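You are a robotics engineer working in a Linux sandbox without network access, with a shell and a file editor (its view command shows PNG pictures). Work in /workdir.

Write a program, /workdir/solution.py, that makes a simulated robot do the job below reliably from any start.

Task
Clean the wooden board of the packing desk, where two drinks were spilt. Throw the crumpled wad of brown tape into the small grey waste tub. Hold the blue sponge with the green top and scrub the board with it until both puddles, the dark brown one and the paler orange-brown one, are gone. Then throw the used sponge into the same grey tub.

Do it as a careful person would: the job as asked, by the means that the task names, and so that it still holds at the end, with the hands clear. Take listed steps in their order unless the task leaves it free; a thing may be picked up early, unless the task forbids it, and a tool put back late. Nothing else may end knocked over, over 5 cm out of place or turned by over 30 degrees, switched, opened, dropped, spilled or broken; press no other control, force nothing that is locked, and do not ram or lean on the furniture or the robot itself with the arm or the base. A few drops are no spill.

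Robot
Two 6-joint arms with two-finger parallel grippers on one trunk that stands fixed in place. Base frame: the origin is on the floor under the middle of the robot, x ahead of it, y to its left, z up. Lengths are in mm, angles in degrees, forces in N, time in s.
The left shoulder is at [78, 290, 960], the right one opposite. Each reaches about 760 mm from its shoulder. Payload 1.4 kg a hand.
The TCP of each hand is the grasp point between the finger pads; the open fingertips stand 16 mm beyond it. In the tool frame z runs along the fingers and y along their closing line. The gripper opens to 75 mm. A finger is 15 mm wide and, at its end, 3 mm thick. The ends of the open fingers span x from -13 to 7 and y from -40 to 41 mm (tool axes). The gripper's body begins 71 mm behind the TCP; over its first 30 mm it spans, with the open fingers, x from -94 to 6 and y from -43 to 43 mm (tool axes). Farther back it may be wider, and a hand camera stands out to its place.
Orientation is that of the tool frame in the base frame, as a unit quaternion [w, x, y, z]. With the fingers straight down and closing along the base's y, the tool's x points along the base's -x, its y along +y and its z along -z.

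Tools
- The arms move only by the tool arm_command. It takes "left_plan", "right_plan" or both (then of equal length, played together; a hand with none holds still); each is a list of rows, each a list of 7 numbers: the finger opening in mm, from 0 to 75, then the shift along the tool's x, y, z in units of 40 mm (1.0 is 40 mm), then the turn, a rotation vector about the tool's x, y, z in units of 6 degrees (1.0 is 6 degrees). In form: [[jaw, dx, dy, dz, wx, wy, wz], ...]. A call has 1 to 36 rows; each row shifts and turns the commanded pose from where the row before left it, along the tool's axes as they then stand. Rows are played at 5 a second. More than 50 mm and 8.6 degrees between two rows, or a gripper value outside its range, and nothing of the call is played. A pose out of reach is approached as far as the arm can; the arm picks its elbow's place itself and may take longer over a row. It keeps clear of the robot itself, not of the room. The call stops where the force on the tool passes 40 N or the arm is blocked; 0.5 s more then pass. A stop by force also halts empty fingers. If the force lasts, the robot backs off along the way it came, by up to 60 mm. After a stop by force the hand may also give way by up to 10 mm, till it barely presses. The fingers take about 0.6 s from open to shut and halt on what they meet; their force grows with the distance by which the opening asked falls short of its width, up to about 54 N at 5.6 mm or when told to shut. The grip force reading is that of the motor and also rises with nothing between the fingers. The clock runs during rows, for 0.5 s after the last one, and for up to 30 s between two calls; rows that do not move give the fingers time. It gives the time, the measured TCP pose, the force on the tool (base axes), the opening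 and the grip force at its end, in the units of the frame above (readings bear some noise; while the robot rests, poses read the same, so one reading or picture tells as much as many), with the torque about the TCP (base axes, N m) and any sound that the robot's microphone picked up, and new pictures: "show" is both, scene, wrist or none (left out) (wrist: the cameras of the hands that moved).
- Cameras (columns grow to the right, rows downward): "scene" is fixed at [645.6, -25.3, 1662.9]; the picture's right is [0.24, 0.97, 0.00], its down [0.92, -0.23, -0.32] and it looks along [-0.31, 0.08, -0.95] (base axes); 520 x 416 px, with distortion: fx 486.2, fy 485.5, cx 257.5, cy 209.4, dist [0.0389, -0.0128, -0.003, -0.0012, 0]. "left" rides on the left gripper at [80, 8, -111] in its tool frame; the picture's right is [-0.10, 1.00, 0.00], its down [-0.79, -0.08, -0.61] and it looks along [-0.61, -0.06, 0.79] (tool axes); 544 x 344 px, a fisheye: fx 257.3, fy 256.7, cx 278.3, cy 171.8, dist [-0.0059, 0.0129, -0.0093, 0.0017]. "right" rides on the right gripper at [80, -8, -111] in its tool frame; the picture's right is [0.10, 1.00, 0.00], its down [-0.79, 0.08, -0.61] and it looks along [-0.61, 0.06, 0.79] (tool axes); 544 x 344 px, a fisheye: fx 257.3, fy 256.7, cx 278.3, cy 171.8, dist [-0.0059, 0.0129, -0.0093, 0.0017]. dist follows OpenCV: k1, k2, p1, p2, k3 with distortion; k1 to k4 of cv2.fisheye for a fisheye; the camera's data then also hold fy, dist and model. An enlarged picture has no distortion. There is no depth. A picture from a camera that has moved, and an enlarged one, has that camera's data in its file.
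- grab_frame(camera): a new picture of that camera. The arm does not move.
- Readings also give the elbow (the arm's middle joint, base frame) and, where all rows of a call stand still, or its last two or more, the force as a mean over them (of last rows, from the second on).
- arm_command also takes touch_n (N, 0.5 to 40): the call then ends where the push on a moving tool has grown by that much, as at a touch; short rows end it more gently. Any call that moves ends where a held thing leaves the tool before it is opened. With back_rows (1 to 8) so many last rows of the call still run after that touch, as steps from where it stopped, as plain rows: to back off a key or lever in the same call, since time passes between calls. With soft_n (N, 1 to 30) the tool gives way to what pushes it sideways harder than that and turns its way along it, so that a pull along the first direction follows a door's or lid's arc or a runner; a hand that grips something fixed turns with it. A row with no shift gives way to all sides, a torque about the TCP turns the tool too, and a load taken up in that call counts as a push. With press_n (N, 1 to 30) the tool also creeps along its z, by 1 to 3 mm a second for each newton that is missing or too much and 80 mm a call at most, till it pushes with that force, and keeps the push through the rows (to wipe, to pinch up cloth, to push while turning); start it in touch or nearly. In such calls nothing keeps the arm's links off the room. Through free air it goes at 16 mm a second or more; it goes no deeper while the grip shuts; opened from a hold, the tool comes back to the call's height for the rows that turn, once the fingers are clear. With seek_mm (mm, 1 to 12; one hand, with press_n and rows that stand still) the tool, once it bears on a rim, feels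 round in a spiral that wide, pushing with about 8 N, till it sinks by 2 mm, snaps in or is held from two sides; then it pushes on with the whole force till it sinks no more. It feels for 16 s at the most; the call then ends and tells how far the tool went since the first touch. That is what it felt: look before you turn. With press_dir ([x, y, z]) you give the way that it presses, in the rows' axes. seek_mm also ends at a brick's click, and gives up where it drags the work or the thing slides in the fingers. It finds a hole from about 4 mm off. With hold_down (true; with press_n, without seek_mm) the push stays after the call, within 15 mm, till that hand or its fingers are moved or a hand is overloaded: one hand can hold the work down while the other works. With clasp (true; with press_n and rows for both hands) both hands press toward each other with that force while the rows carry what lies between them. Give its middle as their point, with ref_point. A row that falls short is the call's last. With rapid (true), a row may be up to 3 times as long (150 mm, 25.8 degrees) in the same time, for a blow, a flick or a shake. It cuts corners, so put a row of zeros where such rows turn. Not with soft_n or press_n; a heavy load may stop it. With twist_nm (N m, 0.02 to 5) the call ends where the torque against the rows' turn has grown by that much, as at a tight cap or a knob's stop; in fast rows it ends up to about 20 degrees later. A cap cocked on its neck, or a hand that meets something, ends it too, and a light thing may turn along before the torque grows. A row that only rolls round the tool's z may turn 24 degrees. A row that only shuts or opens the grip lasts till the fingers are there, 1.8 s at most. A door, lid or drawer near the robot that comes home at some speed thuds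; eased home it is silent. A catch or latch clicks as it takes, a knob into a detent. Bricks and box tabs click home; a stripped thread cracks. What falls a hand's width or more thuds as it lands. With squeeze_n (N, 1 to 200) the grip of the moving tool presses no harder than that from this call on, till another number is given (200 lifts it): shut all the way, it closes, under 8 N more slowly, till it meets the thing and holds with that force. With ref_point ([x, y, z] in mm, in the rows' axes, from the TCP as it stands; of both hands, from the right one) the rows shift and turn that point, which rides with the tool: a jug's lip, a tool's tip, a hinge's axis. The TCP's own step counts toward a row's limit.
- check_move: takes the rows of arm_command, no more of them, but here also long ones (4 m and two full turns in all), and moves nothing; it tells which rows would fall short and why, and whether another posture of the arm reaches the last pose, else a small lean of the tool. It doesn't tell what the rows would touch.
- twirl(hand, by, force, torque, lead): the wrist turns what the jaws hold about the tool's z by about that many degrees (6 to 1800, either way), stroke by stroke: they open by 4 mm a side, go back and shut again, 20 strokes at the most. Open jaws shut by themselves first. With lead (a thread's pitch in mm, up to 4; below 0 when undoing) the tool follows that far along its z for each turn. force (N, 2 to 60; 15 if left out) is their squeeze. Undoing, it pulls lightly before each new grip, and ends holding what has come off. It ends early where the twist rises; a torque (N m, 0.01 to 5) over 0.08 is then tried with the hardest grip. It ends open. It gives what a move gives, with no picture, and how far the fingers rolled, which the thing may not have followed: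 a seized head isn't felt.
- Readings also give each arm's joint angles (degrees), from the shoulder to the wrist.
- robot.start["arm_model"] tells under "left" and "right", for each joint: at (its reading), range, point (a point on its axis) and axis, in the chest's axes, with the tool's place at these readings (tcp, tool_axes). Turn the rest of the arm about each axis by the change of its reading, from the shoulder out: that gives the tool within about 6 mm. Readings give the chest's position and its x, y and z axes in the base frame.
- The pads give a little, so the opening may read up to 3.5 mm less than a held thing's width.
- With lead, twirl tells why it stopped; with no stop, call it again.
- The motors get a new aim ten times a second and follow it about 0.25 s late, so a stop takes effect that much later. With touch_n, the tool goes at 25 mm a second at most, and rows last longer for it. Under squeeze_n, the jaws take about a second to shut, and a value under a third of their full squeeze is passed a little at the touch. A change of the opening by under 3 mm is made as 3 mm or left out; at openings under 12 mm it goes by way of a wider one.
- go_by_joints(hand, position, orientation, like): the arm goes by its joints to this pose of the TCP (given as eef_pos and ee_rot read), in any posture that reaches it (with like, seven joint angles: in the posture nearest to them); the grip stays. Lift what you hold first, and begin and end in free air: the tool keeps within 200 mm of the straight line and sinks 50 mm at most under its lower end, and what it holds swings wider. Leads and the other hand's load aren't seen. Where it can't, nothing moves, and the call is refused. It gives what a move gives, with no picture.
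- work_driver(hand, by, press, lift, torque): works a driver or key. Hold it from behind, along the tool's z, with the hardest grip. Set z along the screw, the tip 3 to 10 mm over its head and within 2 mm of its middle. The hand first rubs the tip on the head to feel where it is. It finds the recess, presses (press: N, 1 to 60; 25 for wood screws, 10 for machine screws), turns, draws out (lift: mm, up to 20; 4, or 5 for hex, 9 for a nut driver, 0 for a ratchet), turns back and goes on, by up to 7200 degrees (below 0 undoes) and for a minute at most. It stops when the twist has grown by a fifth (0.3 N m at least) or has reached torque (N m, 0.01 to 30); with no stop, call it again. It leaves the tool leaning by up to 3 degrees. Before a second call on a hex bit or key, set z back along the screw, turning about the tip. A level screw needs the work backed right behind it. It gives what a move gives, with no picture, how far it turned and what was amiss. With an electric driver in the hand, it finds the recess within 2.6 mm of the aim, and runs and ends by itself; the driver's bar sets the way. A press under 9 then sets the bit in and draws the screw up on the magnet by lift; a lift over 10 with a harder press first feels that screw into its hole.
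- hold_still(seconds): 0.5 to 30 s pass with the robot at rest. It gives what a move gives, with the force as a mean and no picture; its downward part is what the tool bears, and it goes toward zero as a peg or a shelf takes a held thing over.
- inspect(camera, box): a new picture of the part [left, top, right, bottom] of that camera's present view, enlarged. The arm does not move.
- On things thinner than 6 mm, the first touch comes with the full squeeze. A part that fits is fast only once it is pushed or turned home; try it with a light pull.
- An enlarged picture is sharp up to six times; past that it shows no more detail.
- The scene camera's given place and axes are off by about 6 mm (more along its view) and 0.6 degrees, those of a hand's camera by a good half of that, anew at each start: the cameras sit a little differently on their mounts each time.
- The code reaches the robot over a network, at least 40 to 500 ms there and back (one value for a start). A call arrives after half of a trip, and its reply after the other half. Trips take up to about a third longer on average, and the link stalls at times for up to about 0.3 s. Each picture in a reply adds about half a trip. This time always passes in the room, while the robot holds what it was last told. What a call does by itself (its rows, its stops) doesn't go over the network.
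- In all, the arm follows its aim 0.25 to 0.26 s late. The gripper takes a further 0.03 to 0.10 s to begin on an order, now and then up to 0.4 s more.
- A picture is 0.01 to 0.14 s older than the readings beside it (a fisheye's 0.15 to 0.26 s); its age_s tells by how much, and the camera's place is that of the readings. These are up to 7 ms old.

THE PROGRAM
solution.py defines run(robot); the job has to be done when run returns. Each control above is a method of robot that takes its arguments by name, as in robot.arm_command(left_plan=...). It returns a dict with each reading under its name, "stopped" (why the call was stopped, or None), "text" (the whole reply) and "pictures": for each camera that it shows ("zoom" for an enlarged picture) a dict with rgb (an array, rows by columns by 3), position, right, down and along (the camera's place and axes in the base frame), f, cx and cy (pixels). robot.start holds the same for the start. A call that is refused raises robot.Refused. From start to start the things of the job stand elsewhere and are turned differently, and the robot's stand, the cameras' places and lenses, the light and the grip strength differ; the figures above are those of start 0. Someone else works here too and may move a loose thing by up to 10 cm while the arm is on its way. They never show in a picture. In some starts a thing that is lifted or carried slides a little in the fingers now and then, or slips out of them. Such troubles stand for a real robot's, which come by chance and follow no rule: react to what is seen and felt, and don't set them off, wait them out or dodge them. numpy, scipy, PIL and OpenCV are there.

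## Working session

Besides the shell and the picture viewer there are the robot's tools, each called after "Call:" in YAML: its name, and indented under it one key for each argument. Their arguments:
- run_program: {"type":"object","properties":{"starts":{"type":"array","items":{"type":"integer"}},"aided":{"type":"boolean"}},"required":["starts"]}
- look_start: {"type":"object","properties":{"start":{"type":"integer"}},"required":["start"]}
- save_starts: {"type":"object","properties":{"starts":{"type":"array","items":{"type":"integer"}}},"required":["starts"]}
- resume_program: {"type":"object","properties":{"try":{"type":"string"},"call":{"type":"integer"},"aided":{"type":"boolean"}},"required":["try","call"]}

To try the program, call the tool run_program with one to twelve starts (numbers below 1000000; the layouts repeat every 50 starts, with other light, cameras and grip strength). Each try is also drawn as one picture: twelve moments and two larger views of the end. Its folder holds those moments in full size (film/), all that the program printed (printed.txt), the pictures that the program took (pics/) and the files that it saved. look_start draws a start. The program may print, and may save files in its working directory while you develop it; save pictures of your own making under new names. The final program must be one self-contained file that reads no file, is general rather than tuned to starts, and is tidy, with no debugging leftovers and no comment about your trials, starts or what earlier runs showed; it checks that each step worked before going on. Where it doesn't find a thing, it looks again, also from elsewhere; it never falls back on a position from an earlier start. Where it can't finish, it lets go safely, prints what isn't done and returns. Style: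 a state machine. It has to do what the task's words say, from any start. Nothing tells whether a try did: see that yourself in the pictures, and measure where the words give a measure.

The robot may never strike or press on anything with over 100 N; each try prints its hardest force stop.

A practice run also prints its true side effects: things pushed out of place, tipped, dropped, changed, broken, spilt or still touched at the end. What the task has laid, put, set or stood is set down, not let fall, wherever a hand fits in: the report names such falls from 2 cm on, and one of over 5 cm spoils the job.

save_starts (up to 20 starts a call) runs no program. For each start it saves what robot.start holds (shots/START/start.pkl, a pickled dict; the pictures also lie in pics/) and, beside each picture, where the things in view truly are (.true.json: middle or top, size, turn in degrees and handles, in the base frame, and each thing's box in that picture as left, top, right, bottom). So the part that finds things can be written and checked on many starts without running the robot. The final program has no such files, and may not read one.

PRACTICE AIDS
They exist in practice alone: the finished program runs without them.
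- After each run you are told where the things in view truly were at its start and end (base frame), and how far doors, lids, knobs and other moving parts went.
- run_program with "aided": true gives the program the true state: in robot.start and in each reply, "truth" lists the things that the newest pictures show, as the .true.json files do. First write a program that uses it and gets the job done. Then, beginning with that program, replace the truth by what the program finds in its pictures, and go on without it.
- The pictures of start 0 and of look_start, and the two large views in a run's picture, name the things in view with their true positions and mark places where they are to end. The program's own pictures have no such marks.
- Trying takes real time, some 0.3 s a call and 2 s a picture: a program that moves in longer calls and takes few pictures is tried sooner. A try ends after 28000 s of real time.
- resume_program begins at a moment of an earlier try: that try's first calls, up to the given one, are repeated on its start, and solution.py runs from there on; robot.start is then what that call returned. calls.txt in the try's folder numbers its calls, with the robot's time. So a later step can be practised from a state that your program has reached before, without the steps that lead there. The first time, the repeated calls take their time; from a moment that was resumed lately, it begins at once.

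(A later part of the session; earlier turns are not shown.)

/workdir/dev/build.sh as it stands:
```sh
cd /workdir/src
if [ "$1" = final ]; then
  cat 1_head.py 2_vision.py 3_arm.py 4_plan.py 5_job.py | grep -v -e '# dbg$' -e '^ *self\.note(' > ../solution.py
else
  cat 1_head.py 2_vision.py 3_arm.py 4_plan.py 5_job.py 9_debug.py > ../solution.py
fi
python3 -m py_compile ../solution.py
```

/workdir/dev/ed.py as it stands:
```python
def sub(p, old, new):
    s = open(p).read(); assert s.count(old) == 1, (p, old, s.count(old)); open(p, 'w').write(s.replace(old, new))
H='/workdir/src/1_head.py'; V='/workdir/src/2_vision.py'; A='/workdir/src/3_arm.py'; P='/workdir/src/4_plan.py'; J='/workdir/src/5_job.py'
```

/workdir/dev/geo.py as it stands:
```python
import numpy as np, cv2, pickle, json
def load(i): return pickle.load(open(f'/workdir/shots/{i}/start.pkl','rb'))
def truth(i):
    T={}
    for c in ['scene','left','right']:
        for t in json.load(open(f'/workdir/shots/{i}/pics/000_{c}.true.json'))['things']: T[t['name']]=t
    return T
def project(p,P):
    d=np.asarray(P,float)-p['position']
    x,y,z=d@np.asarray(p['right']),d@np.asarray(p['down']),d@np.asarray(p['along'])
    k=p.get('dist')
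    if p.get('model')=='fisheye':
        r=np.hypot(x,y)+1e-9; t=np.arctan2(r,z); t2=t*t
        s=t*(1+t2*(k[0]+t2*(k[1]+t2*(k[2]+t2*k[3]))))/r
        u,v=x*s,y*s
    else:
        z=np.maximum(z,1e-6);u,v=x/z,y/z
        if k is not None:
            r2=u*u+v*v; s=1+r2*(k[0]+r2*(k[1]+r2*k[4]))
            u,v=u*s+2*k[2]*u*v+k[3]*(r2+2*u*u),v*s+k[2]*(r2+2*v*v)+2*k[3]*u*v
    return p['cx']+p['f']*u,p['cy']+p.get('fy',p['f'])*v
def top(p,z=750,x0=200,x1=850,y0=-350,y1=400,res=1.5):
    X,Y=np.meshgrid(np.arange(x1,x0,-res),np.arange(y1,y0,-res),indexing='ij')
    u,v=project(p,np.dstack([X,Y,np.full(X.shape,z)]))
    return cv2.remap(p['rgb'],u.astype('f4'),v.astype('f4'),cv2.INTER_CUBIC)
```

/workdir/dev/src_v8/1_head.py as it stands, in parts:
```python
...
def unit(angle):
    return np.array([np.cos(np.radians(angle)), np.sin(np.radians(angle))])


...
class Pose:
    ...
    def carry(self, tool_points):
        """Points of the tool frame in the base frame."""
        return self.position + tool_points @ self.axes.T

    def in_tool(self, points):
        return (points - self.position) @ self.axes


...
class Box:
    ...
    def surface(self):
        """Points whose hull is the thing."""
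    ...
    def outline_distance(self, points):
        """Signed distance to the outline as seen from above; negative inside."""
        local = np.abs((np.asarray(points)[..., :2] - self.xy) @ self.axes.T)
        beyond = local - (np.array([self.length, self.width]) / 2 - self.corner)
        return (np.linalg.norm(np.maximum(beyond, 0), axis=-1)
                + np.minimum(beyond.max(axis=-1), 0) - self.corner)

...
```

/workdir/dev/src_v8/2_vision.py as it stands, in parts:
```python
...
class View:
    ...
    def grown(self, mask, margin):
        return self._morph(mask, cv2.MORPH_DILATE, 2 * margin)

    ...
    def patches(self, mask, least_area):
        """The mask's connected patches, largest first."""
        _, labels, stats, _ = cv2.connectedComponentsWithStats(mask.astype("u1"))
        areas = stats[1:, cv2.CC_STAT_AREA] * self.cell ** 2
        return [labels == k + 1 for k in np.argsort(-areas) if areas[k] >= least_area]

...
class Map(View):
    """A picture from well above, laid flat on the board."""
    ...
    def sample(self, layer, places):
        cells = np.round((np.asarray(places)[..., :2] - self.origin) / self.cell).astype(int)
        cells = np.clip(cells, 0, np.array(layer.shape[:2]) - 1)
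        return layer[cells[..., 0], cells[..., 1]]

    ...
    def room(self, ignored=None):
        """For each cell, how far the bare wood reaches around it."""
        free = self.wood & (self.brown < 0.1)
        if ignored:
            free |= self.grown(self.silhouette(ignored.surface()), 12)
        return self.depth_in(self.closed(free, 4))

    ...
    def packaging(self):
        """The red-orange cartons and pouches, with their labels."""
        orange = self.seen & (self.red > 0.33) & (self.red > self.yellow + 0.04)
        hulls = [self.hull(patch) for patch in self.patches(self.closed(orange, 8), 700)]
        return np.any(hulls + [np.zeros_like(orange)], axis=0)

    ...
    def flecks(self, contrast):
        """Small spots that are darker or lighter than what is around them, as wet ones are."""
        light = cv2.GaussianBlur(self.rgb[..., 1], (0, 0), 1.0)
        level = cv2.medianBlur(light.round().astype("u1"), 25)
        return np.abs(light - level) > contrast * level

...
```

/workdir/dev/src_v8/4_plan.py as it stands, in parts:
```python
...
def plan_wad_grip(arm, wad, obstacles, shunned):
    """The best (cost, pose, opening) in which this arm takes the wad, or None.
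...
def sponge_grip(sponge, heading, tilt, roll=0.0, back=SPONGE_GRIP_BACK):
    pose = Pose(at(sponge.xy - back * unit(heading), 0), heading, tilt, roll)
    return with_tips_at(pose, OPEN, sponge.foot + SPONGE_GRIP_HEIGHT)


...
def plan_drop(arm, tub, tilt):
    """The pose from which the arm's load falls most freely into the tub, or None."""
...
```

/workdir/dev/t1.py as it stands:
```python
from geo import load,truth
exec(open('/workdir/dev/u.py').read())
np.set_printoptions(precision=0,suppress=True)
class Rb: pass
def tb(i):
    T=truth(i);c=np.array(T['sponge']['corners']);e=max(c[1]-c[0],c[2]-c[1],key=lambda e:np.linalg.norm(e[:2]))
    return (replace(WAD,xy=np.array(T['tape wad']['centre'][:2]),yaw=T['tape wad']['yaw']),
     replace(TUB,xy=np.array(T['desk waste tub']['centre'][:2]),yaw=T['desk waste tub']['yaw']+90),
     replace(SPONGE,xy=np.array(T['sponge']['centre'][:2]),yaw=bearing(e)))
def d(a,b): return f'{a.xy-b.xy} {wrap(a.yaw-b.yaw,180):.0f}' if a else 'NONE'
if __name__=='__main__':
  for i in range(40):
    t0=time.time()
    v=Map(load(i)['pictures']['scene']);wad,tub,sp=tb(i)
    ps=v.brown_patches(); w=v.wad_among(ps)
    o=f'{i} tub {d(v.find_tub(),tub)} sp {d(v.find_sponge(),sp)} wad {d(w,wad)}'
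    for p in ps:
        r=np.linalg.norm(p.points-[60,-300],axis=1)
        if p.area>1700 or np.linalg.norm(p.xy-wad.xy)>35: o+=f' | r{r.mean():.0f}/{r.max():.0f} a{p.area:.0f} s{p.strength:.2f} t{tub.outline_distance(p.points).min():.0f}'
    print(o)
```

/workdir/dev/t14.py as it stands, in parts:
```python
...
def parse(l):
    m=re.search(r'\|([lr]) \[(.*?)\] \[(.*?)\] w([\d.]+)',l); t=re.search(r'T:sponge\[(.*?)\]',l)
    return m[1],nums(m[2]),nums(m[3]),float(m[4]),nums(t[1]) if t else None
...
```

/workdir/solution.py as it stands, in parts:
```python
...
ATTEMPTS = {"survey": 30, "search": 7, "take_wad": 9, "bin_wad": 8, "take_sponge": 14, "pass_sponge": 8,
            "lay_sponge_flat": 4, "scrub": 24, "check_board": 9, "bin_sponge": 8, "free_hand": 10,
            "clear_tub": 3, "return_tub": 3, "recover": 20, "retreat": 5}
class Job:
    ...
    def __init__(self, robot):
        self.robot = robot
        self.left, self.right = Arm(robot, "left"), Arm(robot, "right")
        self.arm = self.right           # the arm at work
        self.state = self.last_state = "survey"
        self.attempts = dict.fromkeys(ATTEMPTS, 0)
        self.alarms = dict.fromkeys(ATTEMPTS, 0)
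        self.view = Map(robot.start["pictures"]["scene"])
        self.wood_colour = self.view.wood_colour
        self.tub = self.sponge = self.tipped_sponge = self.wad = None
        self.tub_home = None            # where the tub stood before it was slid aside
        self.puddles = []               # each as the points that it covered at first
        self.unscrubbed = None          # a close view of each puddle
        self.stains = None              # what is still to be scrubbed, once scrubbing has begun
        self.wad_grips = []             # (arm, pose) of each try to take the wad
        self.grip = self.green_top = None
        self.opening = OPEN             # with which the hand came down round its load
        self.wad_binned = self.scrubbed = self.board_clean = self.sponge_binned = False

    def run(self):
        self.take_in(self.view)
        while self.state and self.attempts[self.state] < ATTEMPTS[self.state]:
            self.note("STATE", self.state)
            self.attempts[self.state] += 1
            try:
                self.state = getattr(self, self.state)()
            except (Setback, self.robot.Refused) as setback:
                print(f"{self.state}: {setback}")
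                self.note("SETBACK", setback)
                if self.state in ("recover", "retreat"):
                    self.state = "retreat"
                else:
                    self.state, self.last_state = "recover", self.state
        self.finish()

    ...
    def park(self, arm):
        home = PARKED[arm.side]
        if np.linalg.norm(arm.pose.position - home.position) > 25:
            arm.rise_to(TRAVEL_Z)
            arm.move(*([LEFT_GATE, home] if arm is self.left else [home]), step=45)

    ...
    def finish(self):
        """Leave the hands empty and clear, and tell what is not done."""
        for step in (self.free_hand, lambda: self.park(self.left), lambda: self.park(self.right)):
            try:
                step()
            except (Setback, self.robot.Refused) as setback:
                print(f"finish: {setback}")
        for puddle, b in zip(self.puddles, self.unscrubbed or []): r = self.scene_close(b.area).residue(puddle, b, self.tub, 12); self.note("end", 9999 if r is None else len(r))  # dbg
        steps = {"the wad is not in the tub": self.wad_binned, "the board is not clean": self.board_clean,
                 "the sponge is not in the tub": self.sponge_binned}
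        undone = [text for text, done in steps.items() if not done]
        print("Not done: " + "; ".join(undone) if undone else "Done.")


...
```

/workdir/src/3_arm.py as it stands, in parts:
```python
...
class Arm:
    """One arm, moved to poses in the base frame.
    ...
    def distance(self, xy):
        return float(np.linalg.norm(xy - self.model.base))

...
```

View /workdir/view/a.png

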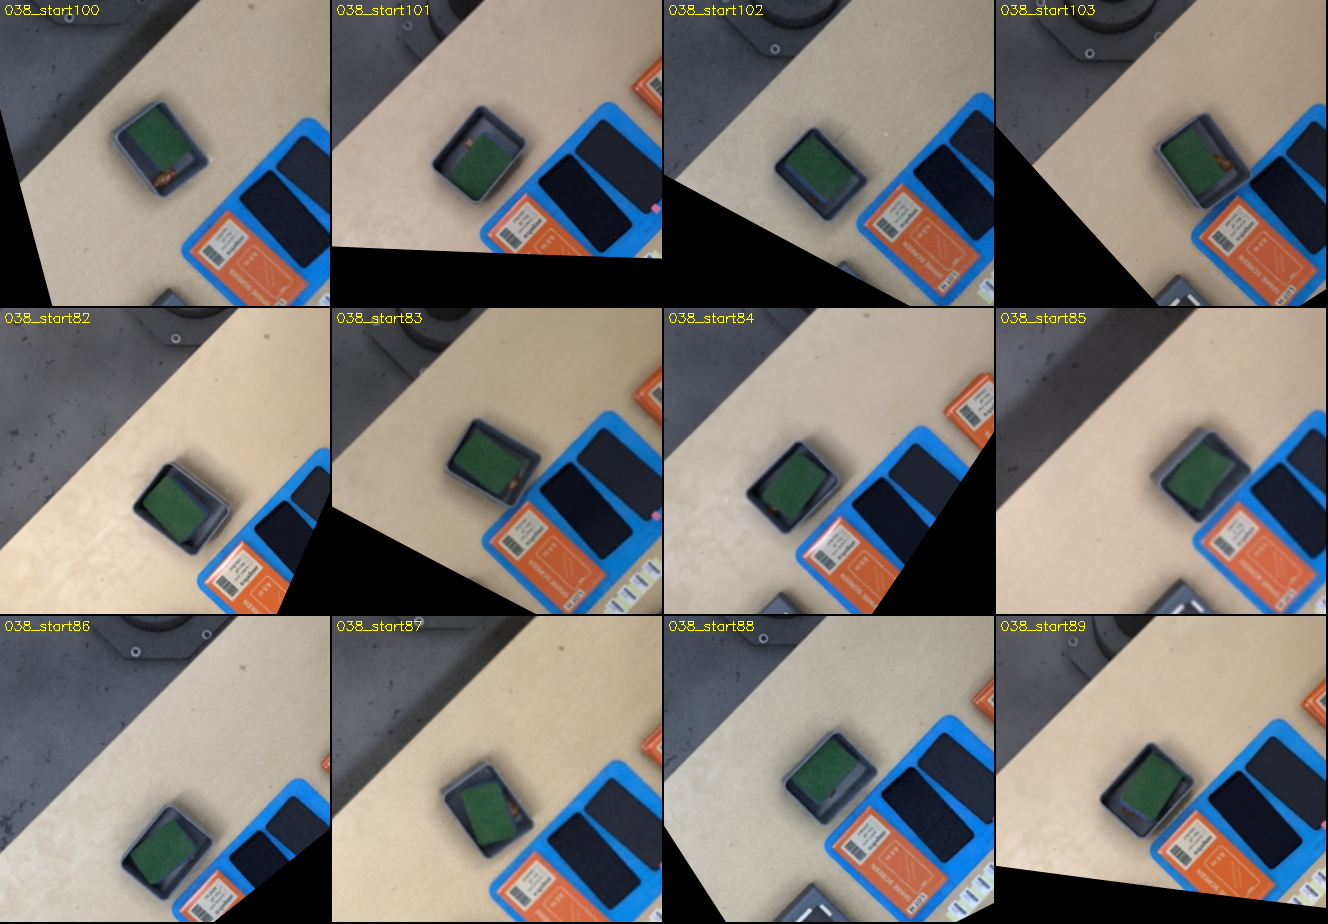

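```bash
cd /workdir; grep -v -e ' td ' -e ' cd ' runs/038_start101/log.txt | sed -n 16,52p | cut -c1-260; ls runs/038_start101/pics | grep png | tr '\n' ' '
```

```text
#33 t54 p9 STATE survey 
#36 t58 p11 in tub True False |r [ 265.3 -439.2  998.3] [-30.2  11.5  -0.2] w0.0 F[-1.   2.1 -3.5]
#36 t58 p11 survey Box([553.  -29.1] yaw -40 foot 750.0) Box([418.1 144.5] yaw 84 foot 750.0) None <[358.   11.1] [ 583.3 -179.3]> |r [ 265.3 -439.2  998.3] [-30.2  11.5  -0.2] w0.0 F[-1.   2.1 -3.5]
#36 t58 p11 STATE take_sponge 
#41 t66 p15 sponge seen <Box([410.3 156.9] yaw 85 foot 790.9) m0.40 l1.3> |r [407.7 102.  875.9] [83.4 45.3 -0.4] w74.9 F[-3.5 -4.2  0.1] T:sponge[415. 148. 766.]
#44 t69 p17 sponge seen <Box([409.9 154.2] yaw 85 foot 788.7) m0.28 l0.9> |r [411.3 149.6 837.4] [84.6 45.6 -0.6] w74.9 F[ 0.5 -0.2  1.5] T:sponge[415. 148. 766.]
#49 t76 p17 felt -3.54 Pose([409.4 147.5 792.9] [85.1 45.   0. ]) |r [410.  148.4 777.4] [84.9 45.5 -0.5] w74.9 F[-4.4 -4.5  5.1] T:sponge[415. 148. 766.]
#53 t82 p17 down |r [409.7 148.5 788.4] [84.9 45.5 -0.5] w74.9 F[-0.4  0.1  1.4] T:sponge[415. 148. 766.]
#55 t88 p18 gripped |r [410.8 151.1 790.3] [85.2 46.4 -0.6] w31.5 F[ 0.8 -0.1  2.7] T:sponge[416. 150. 767.]
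#55 t88 p18 STATE scrub 
#59 t92 p20 load located [-6.6  3.7] [-8.2  9.  11.1] |r [339.4   8.8 818.9] [31.6 41.  -0.4] w28.9 F[ 3.1  4.8 -1.5] T:sponge[352.   1. 794.]
#62 t94 p22 load located [-1.9  0.9] [-14.8  12.7  11.1] |r [334.9  11.5 819.4] [31.5 41.1 -0.4] w28.9 F[ 2.1  3.4 -2.9] T:sponge[348.   4. 795.]
#67 t100 p22 down [358.   11.1] Pose([348.4  18.8 790.3] [31.3 46.4 -0.6]) 12 [49.8 85.1] |r [338.1  13.7 784.6] [31.2 42.7 -0.2] w29.3 F[-3.6 -3.8  7.6] T:sponge[350.   6. 767.]
#70 t112 p23 rubbed 15.93 |r [353.3  11.7 786.8] [29.4 45.  -1.8] w28.9 F[4.9 1.4 1.4] T:sponge[370.   1. 767.]
#72 t122 p23 rubbed 18.13 |r [344.3  31.6 789. ] [32.  46.   1.6] w28.9 F[ 3.6  4.2 -0.2] T:sponge[358.  28. 767.]
#74 t133 p23 rubbed 15.63 |r [354.3  11.4 786.5] [29.3 45.2 -2. ] w28.9 F[4.2 0.2 3.1] T:sponge[372.   1. 767.]
#76 t143 p23 rubbed 17.33 |r [344.4  31.6 788.2] [32.  46.1  1.8] w28.9 F[2.3 6.  0.6] T:sponge[358.  28. 767.]
#77 t145 p23 STATE scrub 
#82 t152 p25 load located [5.6 6.5] [-16.6  13.7  11.1] |r [ 550.1 -157.   826.9] [-36.7  41.3   0. ] w28.9 F[1.4 2.  1.2] T:sponge[ 557. -166.  807.]
#85 t153 p27 load located [-0.   1.9] [-11.1  20.2  11.1] |r [ 554.6 -152.6  822.8] [-36.7  41.   -0.2] w28.9 F[-7.5 -4.6 -0.1] T:sponge[ 562. -164.  803.]
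#89 t159 p27 down [ 583.3 -179.3] Pose([ 569.3 -163.   790.3] [-37.   46.4  -0.6]) 12 [70.  56.3] |r [ 560.2 -151.8  783.2] [-36.9  41.9   0.4] w28.9 F[-1.3  0.   4.5] T:sponge[ 566. -162.  767.]
#92 t170 p28 rubbed 18.63 |r [ 565.3 -162.9  782.6] [-38.   43.6  -0. ] w28.9 F[-6.4 -4.5  4.2] T:sponge[ 573. -177.  767.]
#94 t181 p28 rubbed 19.13 |r [ 580.  -146.5  783.1] [-37.3  44.2   4.5] w28.9 F[6.9 3.2 2.4] T:sponge[ 589. -157.  767.]
#96 t191 p28 rubbed 18.53 |r [ 566.  -163.2  782.5] [-38.1  44.1   0.2] w28.9 F[-2.3 -2.9  3.3] T:sponge[ 574. -177.  767.]
#98 t201 p28 rubbed 19.33 |r [ 579.4 -146.3  783.3] [-37.4  44.3   4.4] w28.9 F[7.  2.4 2.2] T:sponge[ 589. -157.  767.]
#99 t202 p28 STATE check_board 
#102 t207 p29 residue [358.   11.1] 0  |r [ 582.5 -180.4  871.5] [13.  45.4  0.2] w28.9 F[ 5.2  1.1 -0.1] T:sponge[ 592. -180.  846.]
#105 t213 p30 residue [ 583.3 -179.3] 0  |r [410.5 145.9 879.8] [51.9 46.6  0.2] w28.9 F[-5.8 -9.  -0.7] T:sponge[423. 144. 852.]
#105 t213 p30 STATE bin_sponge 
#105 t213 p30 drop Pose([537.7  -8.7 867.9] [-38.7  46.4  12. ]) |r [410.5 145.9 879.8] [51.9 46.6  0.2] w28.9 F[-5.8 -9.  -0.7] T:sponge[423. 144. 852.]
#108 t219 p31 TUB MOVED |r [537.6  -8.  872.1] [-38.3  46.1  12.7] w28.9 F[0.  1.  1.6] T:wad[533.  -6. 764.] T:sponge[549. -18. 851.] T:tub[546.  -5. 780.]
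#111 t224 p32 STATE bin_sponge 
#111 t224 p32 drop Pose([532.2   9.3 872.6] [-37.   54.4  12. ]) |r [411.6 146.7 879.4] [51.8 46.2  0.2] w28.9 F[-0.5 -2.1  0.8] T:sponge[424. 144. 851.]
#115 t231 p34 load located [-0.9 -2.6] [-11.1  22.   11.1] |r [532.4  11.3 878.1] [-36.6  53.9  12.8] w28.9 F[-0.4  1.5  2.2] T:wad[533.  -6. 764.] T:sponge[546.   0. 859.] T:tub[546.  -5. 780.]
#115 t231 p34 release Pose([531.3   6.7 872.6] [-37.   54.4  12. ]) |r [532.4  11.3 878.1] [-36.6  53.9  12.8] w28.9 F[-0.4  1.5  2.2] T:wad[533.  -6. 764.] T:sponge[546.   0. 859.] T:tub[546.  -5. 780.]
#118 t241 p34 let go |r [532.6   7.4 913.9] [-37.1  54.1  11.7] w0.0 F[-0.2 -1.  -1.1] T:wad[536.  -9. 765.] T:sponge[563.  -1. 786.] T:tub[546.  -4. 780.]
#118 t241 p34 STATE survey 
000_left.png 000_right.png 000_scene.png 004_scene.png 006_scene.png 007_right.png 019_scene.png 020_right.png 022_scene.png 023_right.png 029_right.png 035_scene.png 041_scene.png 042_zoom.png 043_zoom.png 044_zoom.png 047_scene.png 048_right.png 050_scene.png 051_right.png 063_right.png 068_scene.png 069_zoom.png 071_scene.png 072_zoom.png 079_right.png 097_scene.png 098_zoom.png 100_scene.png 101_zoom.png 106_right.png 122_zoom.png 126_zoom.png 129_scene.png 132_scene.png 135_scene.png 136_zoom.png 142_scene.png 143_zoom.png 144_zoom.png 145_zoom.png 
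```

```bash
cd /workdir/dev; cat t3.py | head -40; grep -l -e 'TUB MOVED' -e 'tub is not where' ../runs/*/log.txt | wc -l; python3 - <<'E'
import glob,re,numpy as np
for f in sorted(glob.glob('/workdir/runs/*/log.txt')):
    P=[np.array(list(map(float,m.split()))) for m in re.findall(r'survey Box\(\[([^\]]*)\]',open(f).read())]
    for a,b in zip(P,P[1:]):
        d=np.linalg.norm(a-b)
        if d>40:
            print(f.split('/')[-2],a,b,round(d),round(np.degrees(np.arctan2(*(b-a)[::-1]))));break
E
```

```text
from t1 import *
for i in (map(int,sys.argv[1:]) if len(sys.argv)>1 else range(40)):
    t0=time.time()
    r=Rb();r.start=load(i);A={s:Arm(r,s) for s in ('left','right')}
    wad,tub,sp=tb(i); v=Map(r.start['pictures']['scene'])
    o=f'{i} '
    gs=[(plan_wad_grip(A[s],wad,[tub,sp],[]),s) for s in A]
    g,s=min(((g,s) for g,s in gs if g),key=lambda x:x[0][0]+8*(x[1]=='left'))
    o+=f'{s[0]}:{g[0]:.0f} sk{wrap(g[1].heading-wad.yaw,180):.0f} {g[1].angles[1:]} o{g[2]:.0f} a{np.linalg.norm(g[1].xy-wad.xy):.0f} c{tub.distance(g[1].carry(gripper_points(g[2]))).min():.0f} '
    A[s].load=g[1].in_tool(wad.surface()); d=plan_drop(A[s],tub,g[1].tilt); op=replace(tub,length=122,width=92)
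    o+=f'wm{-op.outline_distance(d.carry(A[s].load)).max():.0f} | ' if d else 'NOWDROP '
    arm=A['right']
    g=arm.model.cheapest([(c,with_reserve(arm,p),(c,p)) for c,p in sponge_grips(arm,sp,[tub],[45]) if c<40])
    if g: o+=f'direct {g[0]:.0f} turn {g[1].heading-arm.radial(sp.xy):.0f}'
    else:
        h=plan_handover(A['left'],arm,v,sp,tub)
        o+=f'hand {h[0].angles} cr{crowding(h[0].carry(gripper_points(75)),[tub]):.0f} -> {h[1].xy} {h[1].heading:.0f}' if h else 'NO HANDOVER'
    grip=sponge_grip(sp,sp.yaw,45);arm.load=grip.in_tool(sp.surface())
    d=plan_drop(arm,tub,45)
    o+=f' | r{arm.distance(tub.xy):.0f} rel{wrap(tub.yaw-arm.radial(tub.xy),180):.0f} {d.angles-[arm.radial(tub.xy),0,0]} m{-op.outline_distance(d.carry(arm.load)).max():.0f} res{int(arm.model.reaches(with_reserve(arm,d,20)).all())}' if d else ' nodrop'
    print(o,f'{time.time()-t0:.0f}s')
24
022_start0 [531.2  -7.9] [524.6  76.5] 85 94
030_start51 [556.2 -19.7] [601.8 -92.9] 86 -58
031_start17 [572.6  64.9] [612.1  24.2] 57 -46
031_start2 [544.1  56.5] [586.3  15. ] 59 -45
032_start59 [631.  37.] [655.9 -20.4] 63 -67
032_start8 [618.9  74.7] [633.9 -19.8] 96 -81
034_start59 [631.  37.] [656.9  -8.8] 53 -61
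034_start66 [591.8  45.6] [598.9 -30.4] 76 -85
038_start102 [534.5  51.3] [572.   -6.6] 69 -57
```

```bash
cd /workdir/dev; cat > t30.py <<'E'
from t1 import *
from multiprocessing import Pool
def job(i):
    r=Rb();r.start=load(i);A={s:Arm(r,s) for s in ('left','right')}
    wad,tub,sp=tb(i); v=Map(r.start['pictures']['scene'])
    free=v.room(ignored=tub)>0
    gs=[(plan_wad_grip(A[s],wad,[tub,sp],[]),s) for s in A]
    g,s=min(((g,s) for g,s in gs if g),key=lambda x:x[0][0]+8*(x[1]=='left'))
    o=f'{i} {s[0]} ';n=0
    for d,a in product((60,100),range(0,360,30)):
        t=replace(tub,xy=tub.xy+d*unit(a))
        if v.sample(v.board&~v.blue&~v.packaging(),replace(t,length=118,width=88).surface()).mean()<1: continue
        if t.outline_distance(sp.surface()).min()<3 or t.outline_distance(wad.surface()).min()<3: continue
        n+=1
        if A[s].distance(t.xy)>660:
            A[s].load=g[1].in_tool(wad.surface()); dr=plan_drop(A[s],t,g[1].tilt)
            if not dr: o+=f' W{d}/{a}:{A[s].distance(t.xy):.0f}'
        arm=A['right']
        if arm.distance(t.xy)>660:
            grip=sponge_grip(sp,sp.yaw,45);arm.load=grip.in_tool(sp.surface());dr=plan_drop(arm,t,45)
            m=dr and -replace(t,length=122,width=92).outline_distance(dr.carry(arm.load)).max()
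            if not dr or m<4: o+=f' S{d}/{a}:{arm.distance(t.xy):.0f}'+(f'm{m:.0f}' if dr else '')
    return o+f' n{n}'
if __name__=='__main__':
    for o in Pool(2).map(job,range(40),1): print(o)
E
OMP_NUM_THREADS=1 timeout 560 python3 t30.py
```

```text
0 r  n13
1 r  n12
2 r  n7
3 r  n6
4 r  n11
5 r  n10
6 r  n13
7 r  n13
8 r  n10
9 r  n9
10 r  n5
11 r  n6
12 r  n10
13 r  n7
14 r  n11
15 r  n11
16 r  n6
17 r  n10
18 r  n13
19 r  n13
20 r  n10
21 r  n10
22 r  n9
23 r  n15
24 r  W100/0:779 S100/0:779 n8
25 r  n8
26 r  n12
27 r  n8
28 r  n9
29 r  n13
30 r  n11
31 r  n4
32 r  n9
33 r  n9
34 r  n7
35 r  n8
36 r  n14
37 r  n8
38 r  n5
39 r  n7
```

```bash
cd /workdir/dev; cat > e52.py <<'E'
from ed import *
sub(J,"""        self.attempts = dict.fromkeys(ATTEMPTS, 0)
""","""        self.mishaps = (Setback, robot.Refused, ValueError, cv2.error)      # the last two: an unusable picture
        self.attempts = dict.fromkeys(ATTEMPTS, 0)
""")
sub(J,"""            except (Setback, self.robot.Refused) as setback:
                print(f"{self.state}: {setback}")""","""            except self.mishaps as setback:
                print(f"{self.state}: {setback}")""")
sub(J,"""        for step in (self.free_hand, lambda: self.park(self.left), lambda: self.park(self.right)):
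            try:
                step()
            except (Setback, self.robot.Refused) as setback:
                print(f"finish: {setback}")
""","""        for step in (self.free_hand, lambda: self.park(self.left), lambda: self.park(self.right)):
            for _ in range(2):
                try:
                    step()
                    break
                except self.mishaps as setback:
                    print(f"finish: {setback}")
""")
E
python3 e52.py; sh build.sh final; cd ..; awk 'length>120{print FILENAME": "FNR": "length}' solution.py; python3 -m pyflakes solution.py 2>&1 | head; grep -n -i -e dbg -e 'note(' -e 'say(' -e truth solution.py; wc -l solution.py; python3 - <<'E'
import ast,re
s=open('/workdir/solution.py').read();t=ast.parse(s)
names=set()
for n in ast.walk(t):
    if isinstance(n,(ast.FunctionDef,ast.ClassDef)): names.add(n.name)
    if isinstance(n,ast.Name) and isinstance(n.ctx,ast.Store): names.add(n.id)
    if isinstance(n,ast.Attribute) and isinstance(n.ctx,ast.Store): names.add(n.attr)
    if isinstance(n,ast.arg): names.add(n.arg)
print([n for n in names if len(re.findall(r'\b'+n+r'\b',s))<2])
for f in ast.walk(t):
    if isinstance(f,ast.FunctionDef):
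        st={n.id for n in ast.walk(f) if isinstance(n,ast.Name) and isinstance(n.ctx,ast.Store)}|{a.arg for a in f.args.args}
        ld={n.id for n in ast.walk(f) if isinstance(n,ast.Name) and isinstance(n.ctx,ast.Load)}
        if st-ld-{'_','self'}: print(f.name,st-ld)
st={n.attr for n in ast.walk(t) if isinstance(n,ast.Attribute) and isinstance(n.ctx,ast.Store)};ld={n.attr for n in ast.walk(t) if isinstance(n,ast.Attribute) and isinstance(n.ctx,ast.Load)}
print(st-ld)
E
```

```text
solution.py: 547: 124
python3.13: No module named pyflakes
1630 solution.py
[]
set()
```

```bash
cd /workdir; sed -n 547p solution.py; awk 'length>115{n++}END{print n}' solution.py; grep -n '#' solution.py | grep -v '^[0-9]*:# ---' | sed 's/^\([0-9]*\):.*# /\1: /' | cut -c1-130
```

```text
        patches += self.patches(zone & self.flecks(0.04) & ~(figure & self.grown(before.flecks(0.025), 2)), 30 + least_area)
3
16: x and y limits of what the arms can reach
96: of the long side
101: (share of the height, inset of the outline there)
152: logarithms of red/green, green/blue and green
193: mean distance between the outline that was seen and the box's
194: the direction in which the box is seen to stand
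203: how far the board's height and slope, as seen, may be off
370: a hand camera's place is less sure
606: for the TCP and the camera, to stay off the robot's stand
644: elbow and wrist pitch
703: right, down, along
745: points round what the hand holds, in the tool frame
746: from the scene camera's places to this arm's readings
877: at this height the hand and its load pass over the tub
878: by which the hand rises from what it has let go
880: of the fingertips above the board
882: leaning fingers bear on the sponge ahead of the grasp point
883: the lean that lets the right arm reach the far side of the board
884: that the sponge needs between a puddle and the tub
885: by which the sponge trails its aim as it slides
1093: The left hand passes here so that it stays high until it is clear of the cartons.
1098: of three loops each
1111: the arm at work
1113: the last two: an unusable picture
1119: where the tub stood before it was slid aside
1120: each as the points that it covered at first
1121: a close view of each puddle
1122: what is still to be scrubbed, once scrubbing has begun
1123: (arm, pose) of each try to take the wad
1125: with which the hand came down round its load
1142: ---- looking
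1239: ---- moving
1320: ---- states
1424: the fingertips must get under the wad's bulge
1495: the arm sinks to a height more exactly than it rises
1551: what was missed gets a wider loop
1573: specks that outlast scrubbing are the wood's own
```

```bash
cd /workdir/dev; sed -i '/^ *arm.look()  # dbg$/d' ../src/5_job.py; cat > e53.py <<'E'
from ed import *
sub(V,"""        patches += self.patches(zone & self.flecks(0.04) & ~(figure & self.grown(before.flecks(0.025), 2)), 30 + least_area)
""","""        wet = self.flecks(0.04) & ~(figure & self.grown(before.flecks(0.025), 2))
        patches += self.patches(zone & wet, 30 + least_area)
""")
E
python3 e53.py; grep -n 'dbg' ../src/[1-5]*.py | cut -c1-110; sh build.sh; rm -rf src_v8; cp -r ../src src_v8
```

```text
../src/2_vision.py:272:        self.tubfit = fit  # dbg
../src/2_vision.py:403:        self.dbg = tint, zone, grain  # dbg
../src/2_vision.py:449:        self.fits = fits  # dbg
../src/3_arm.py:160:        self.force = np.array(reply[f"{self.side}_force"])  # dbg
../src/3_arm.py:230:            self.robot.say("   cd", (pose.xy - self.pose.xy) @ unit(pose.heading + 90), se
../src/3_arm.py:255:            self.robot.say("   td", self.pose.position, self.pose.z - self.aim.z, free_lag
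../src/5_job.py:568:        for puddle, b in zip(self.puddles, self.unscrubbed or []): r = self.scene_close(b.
```

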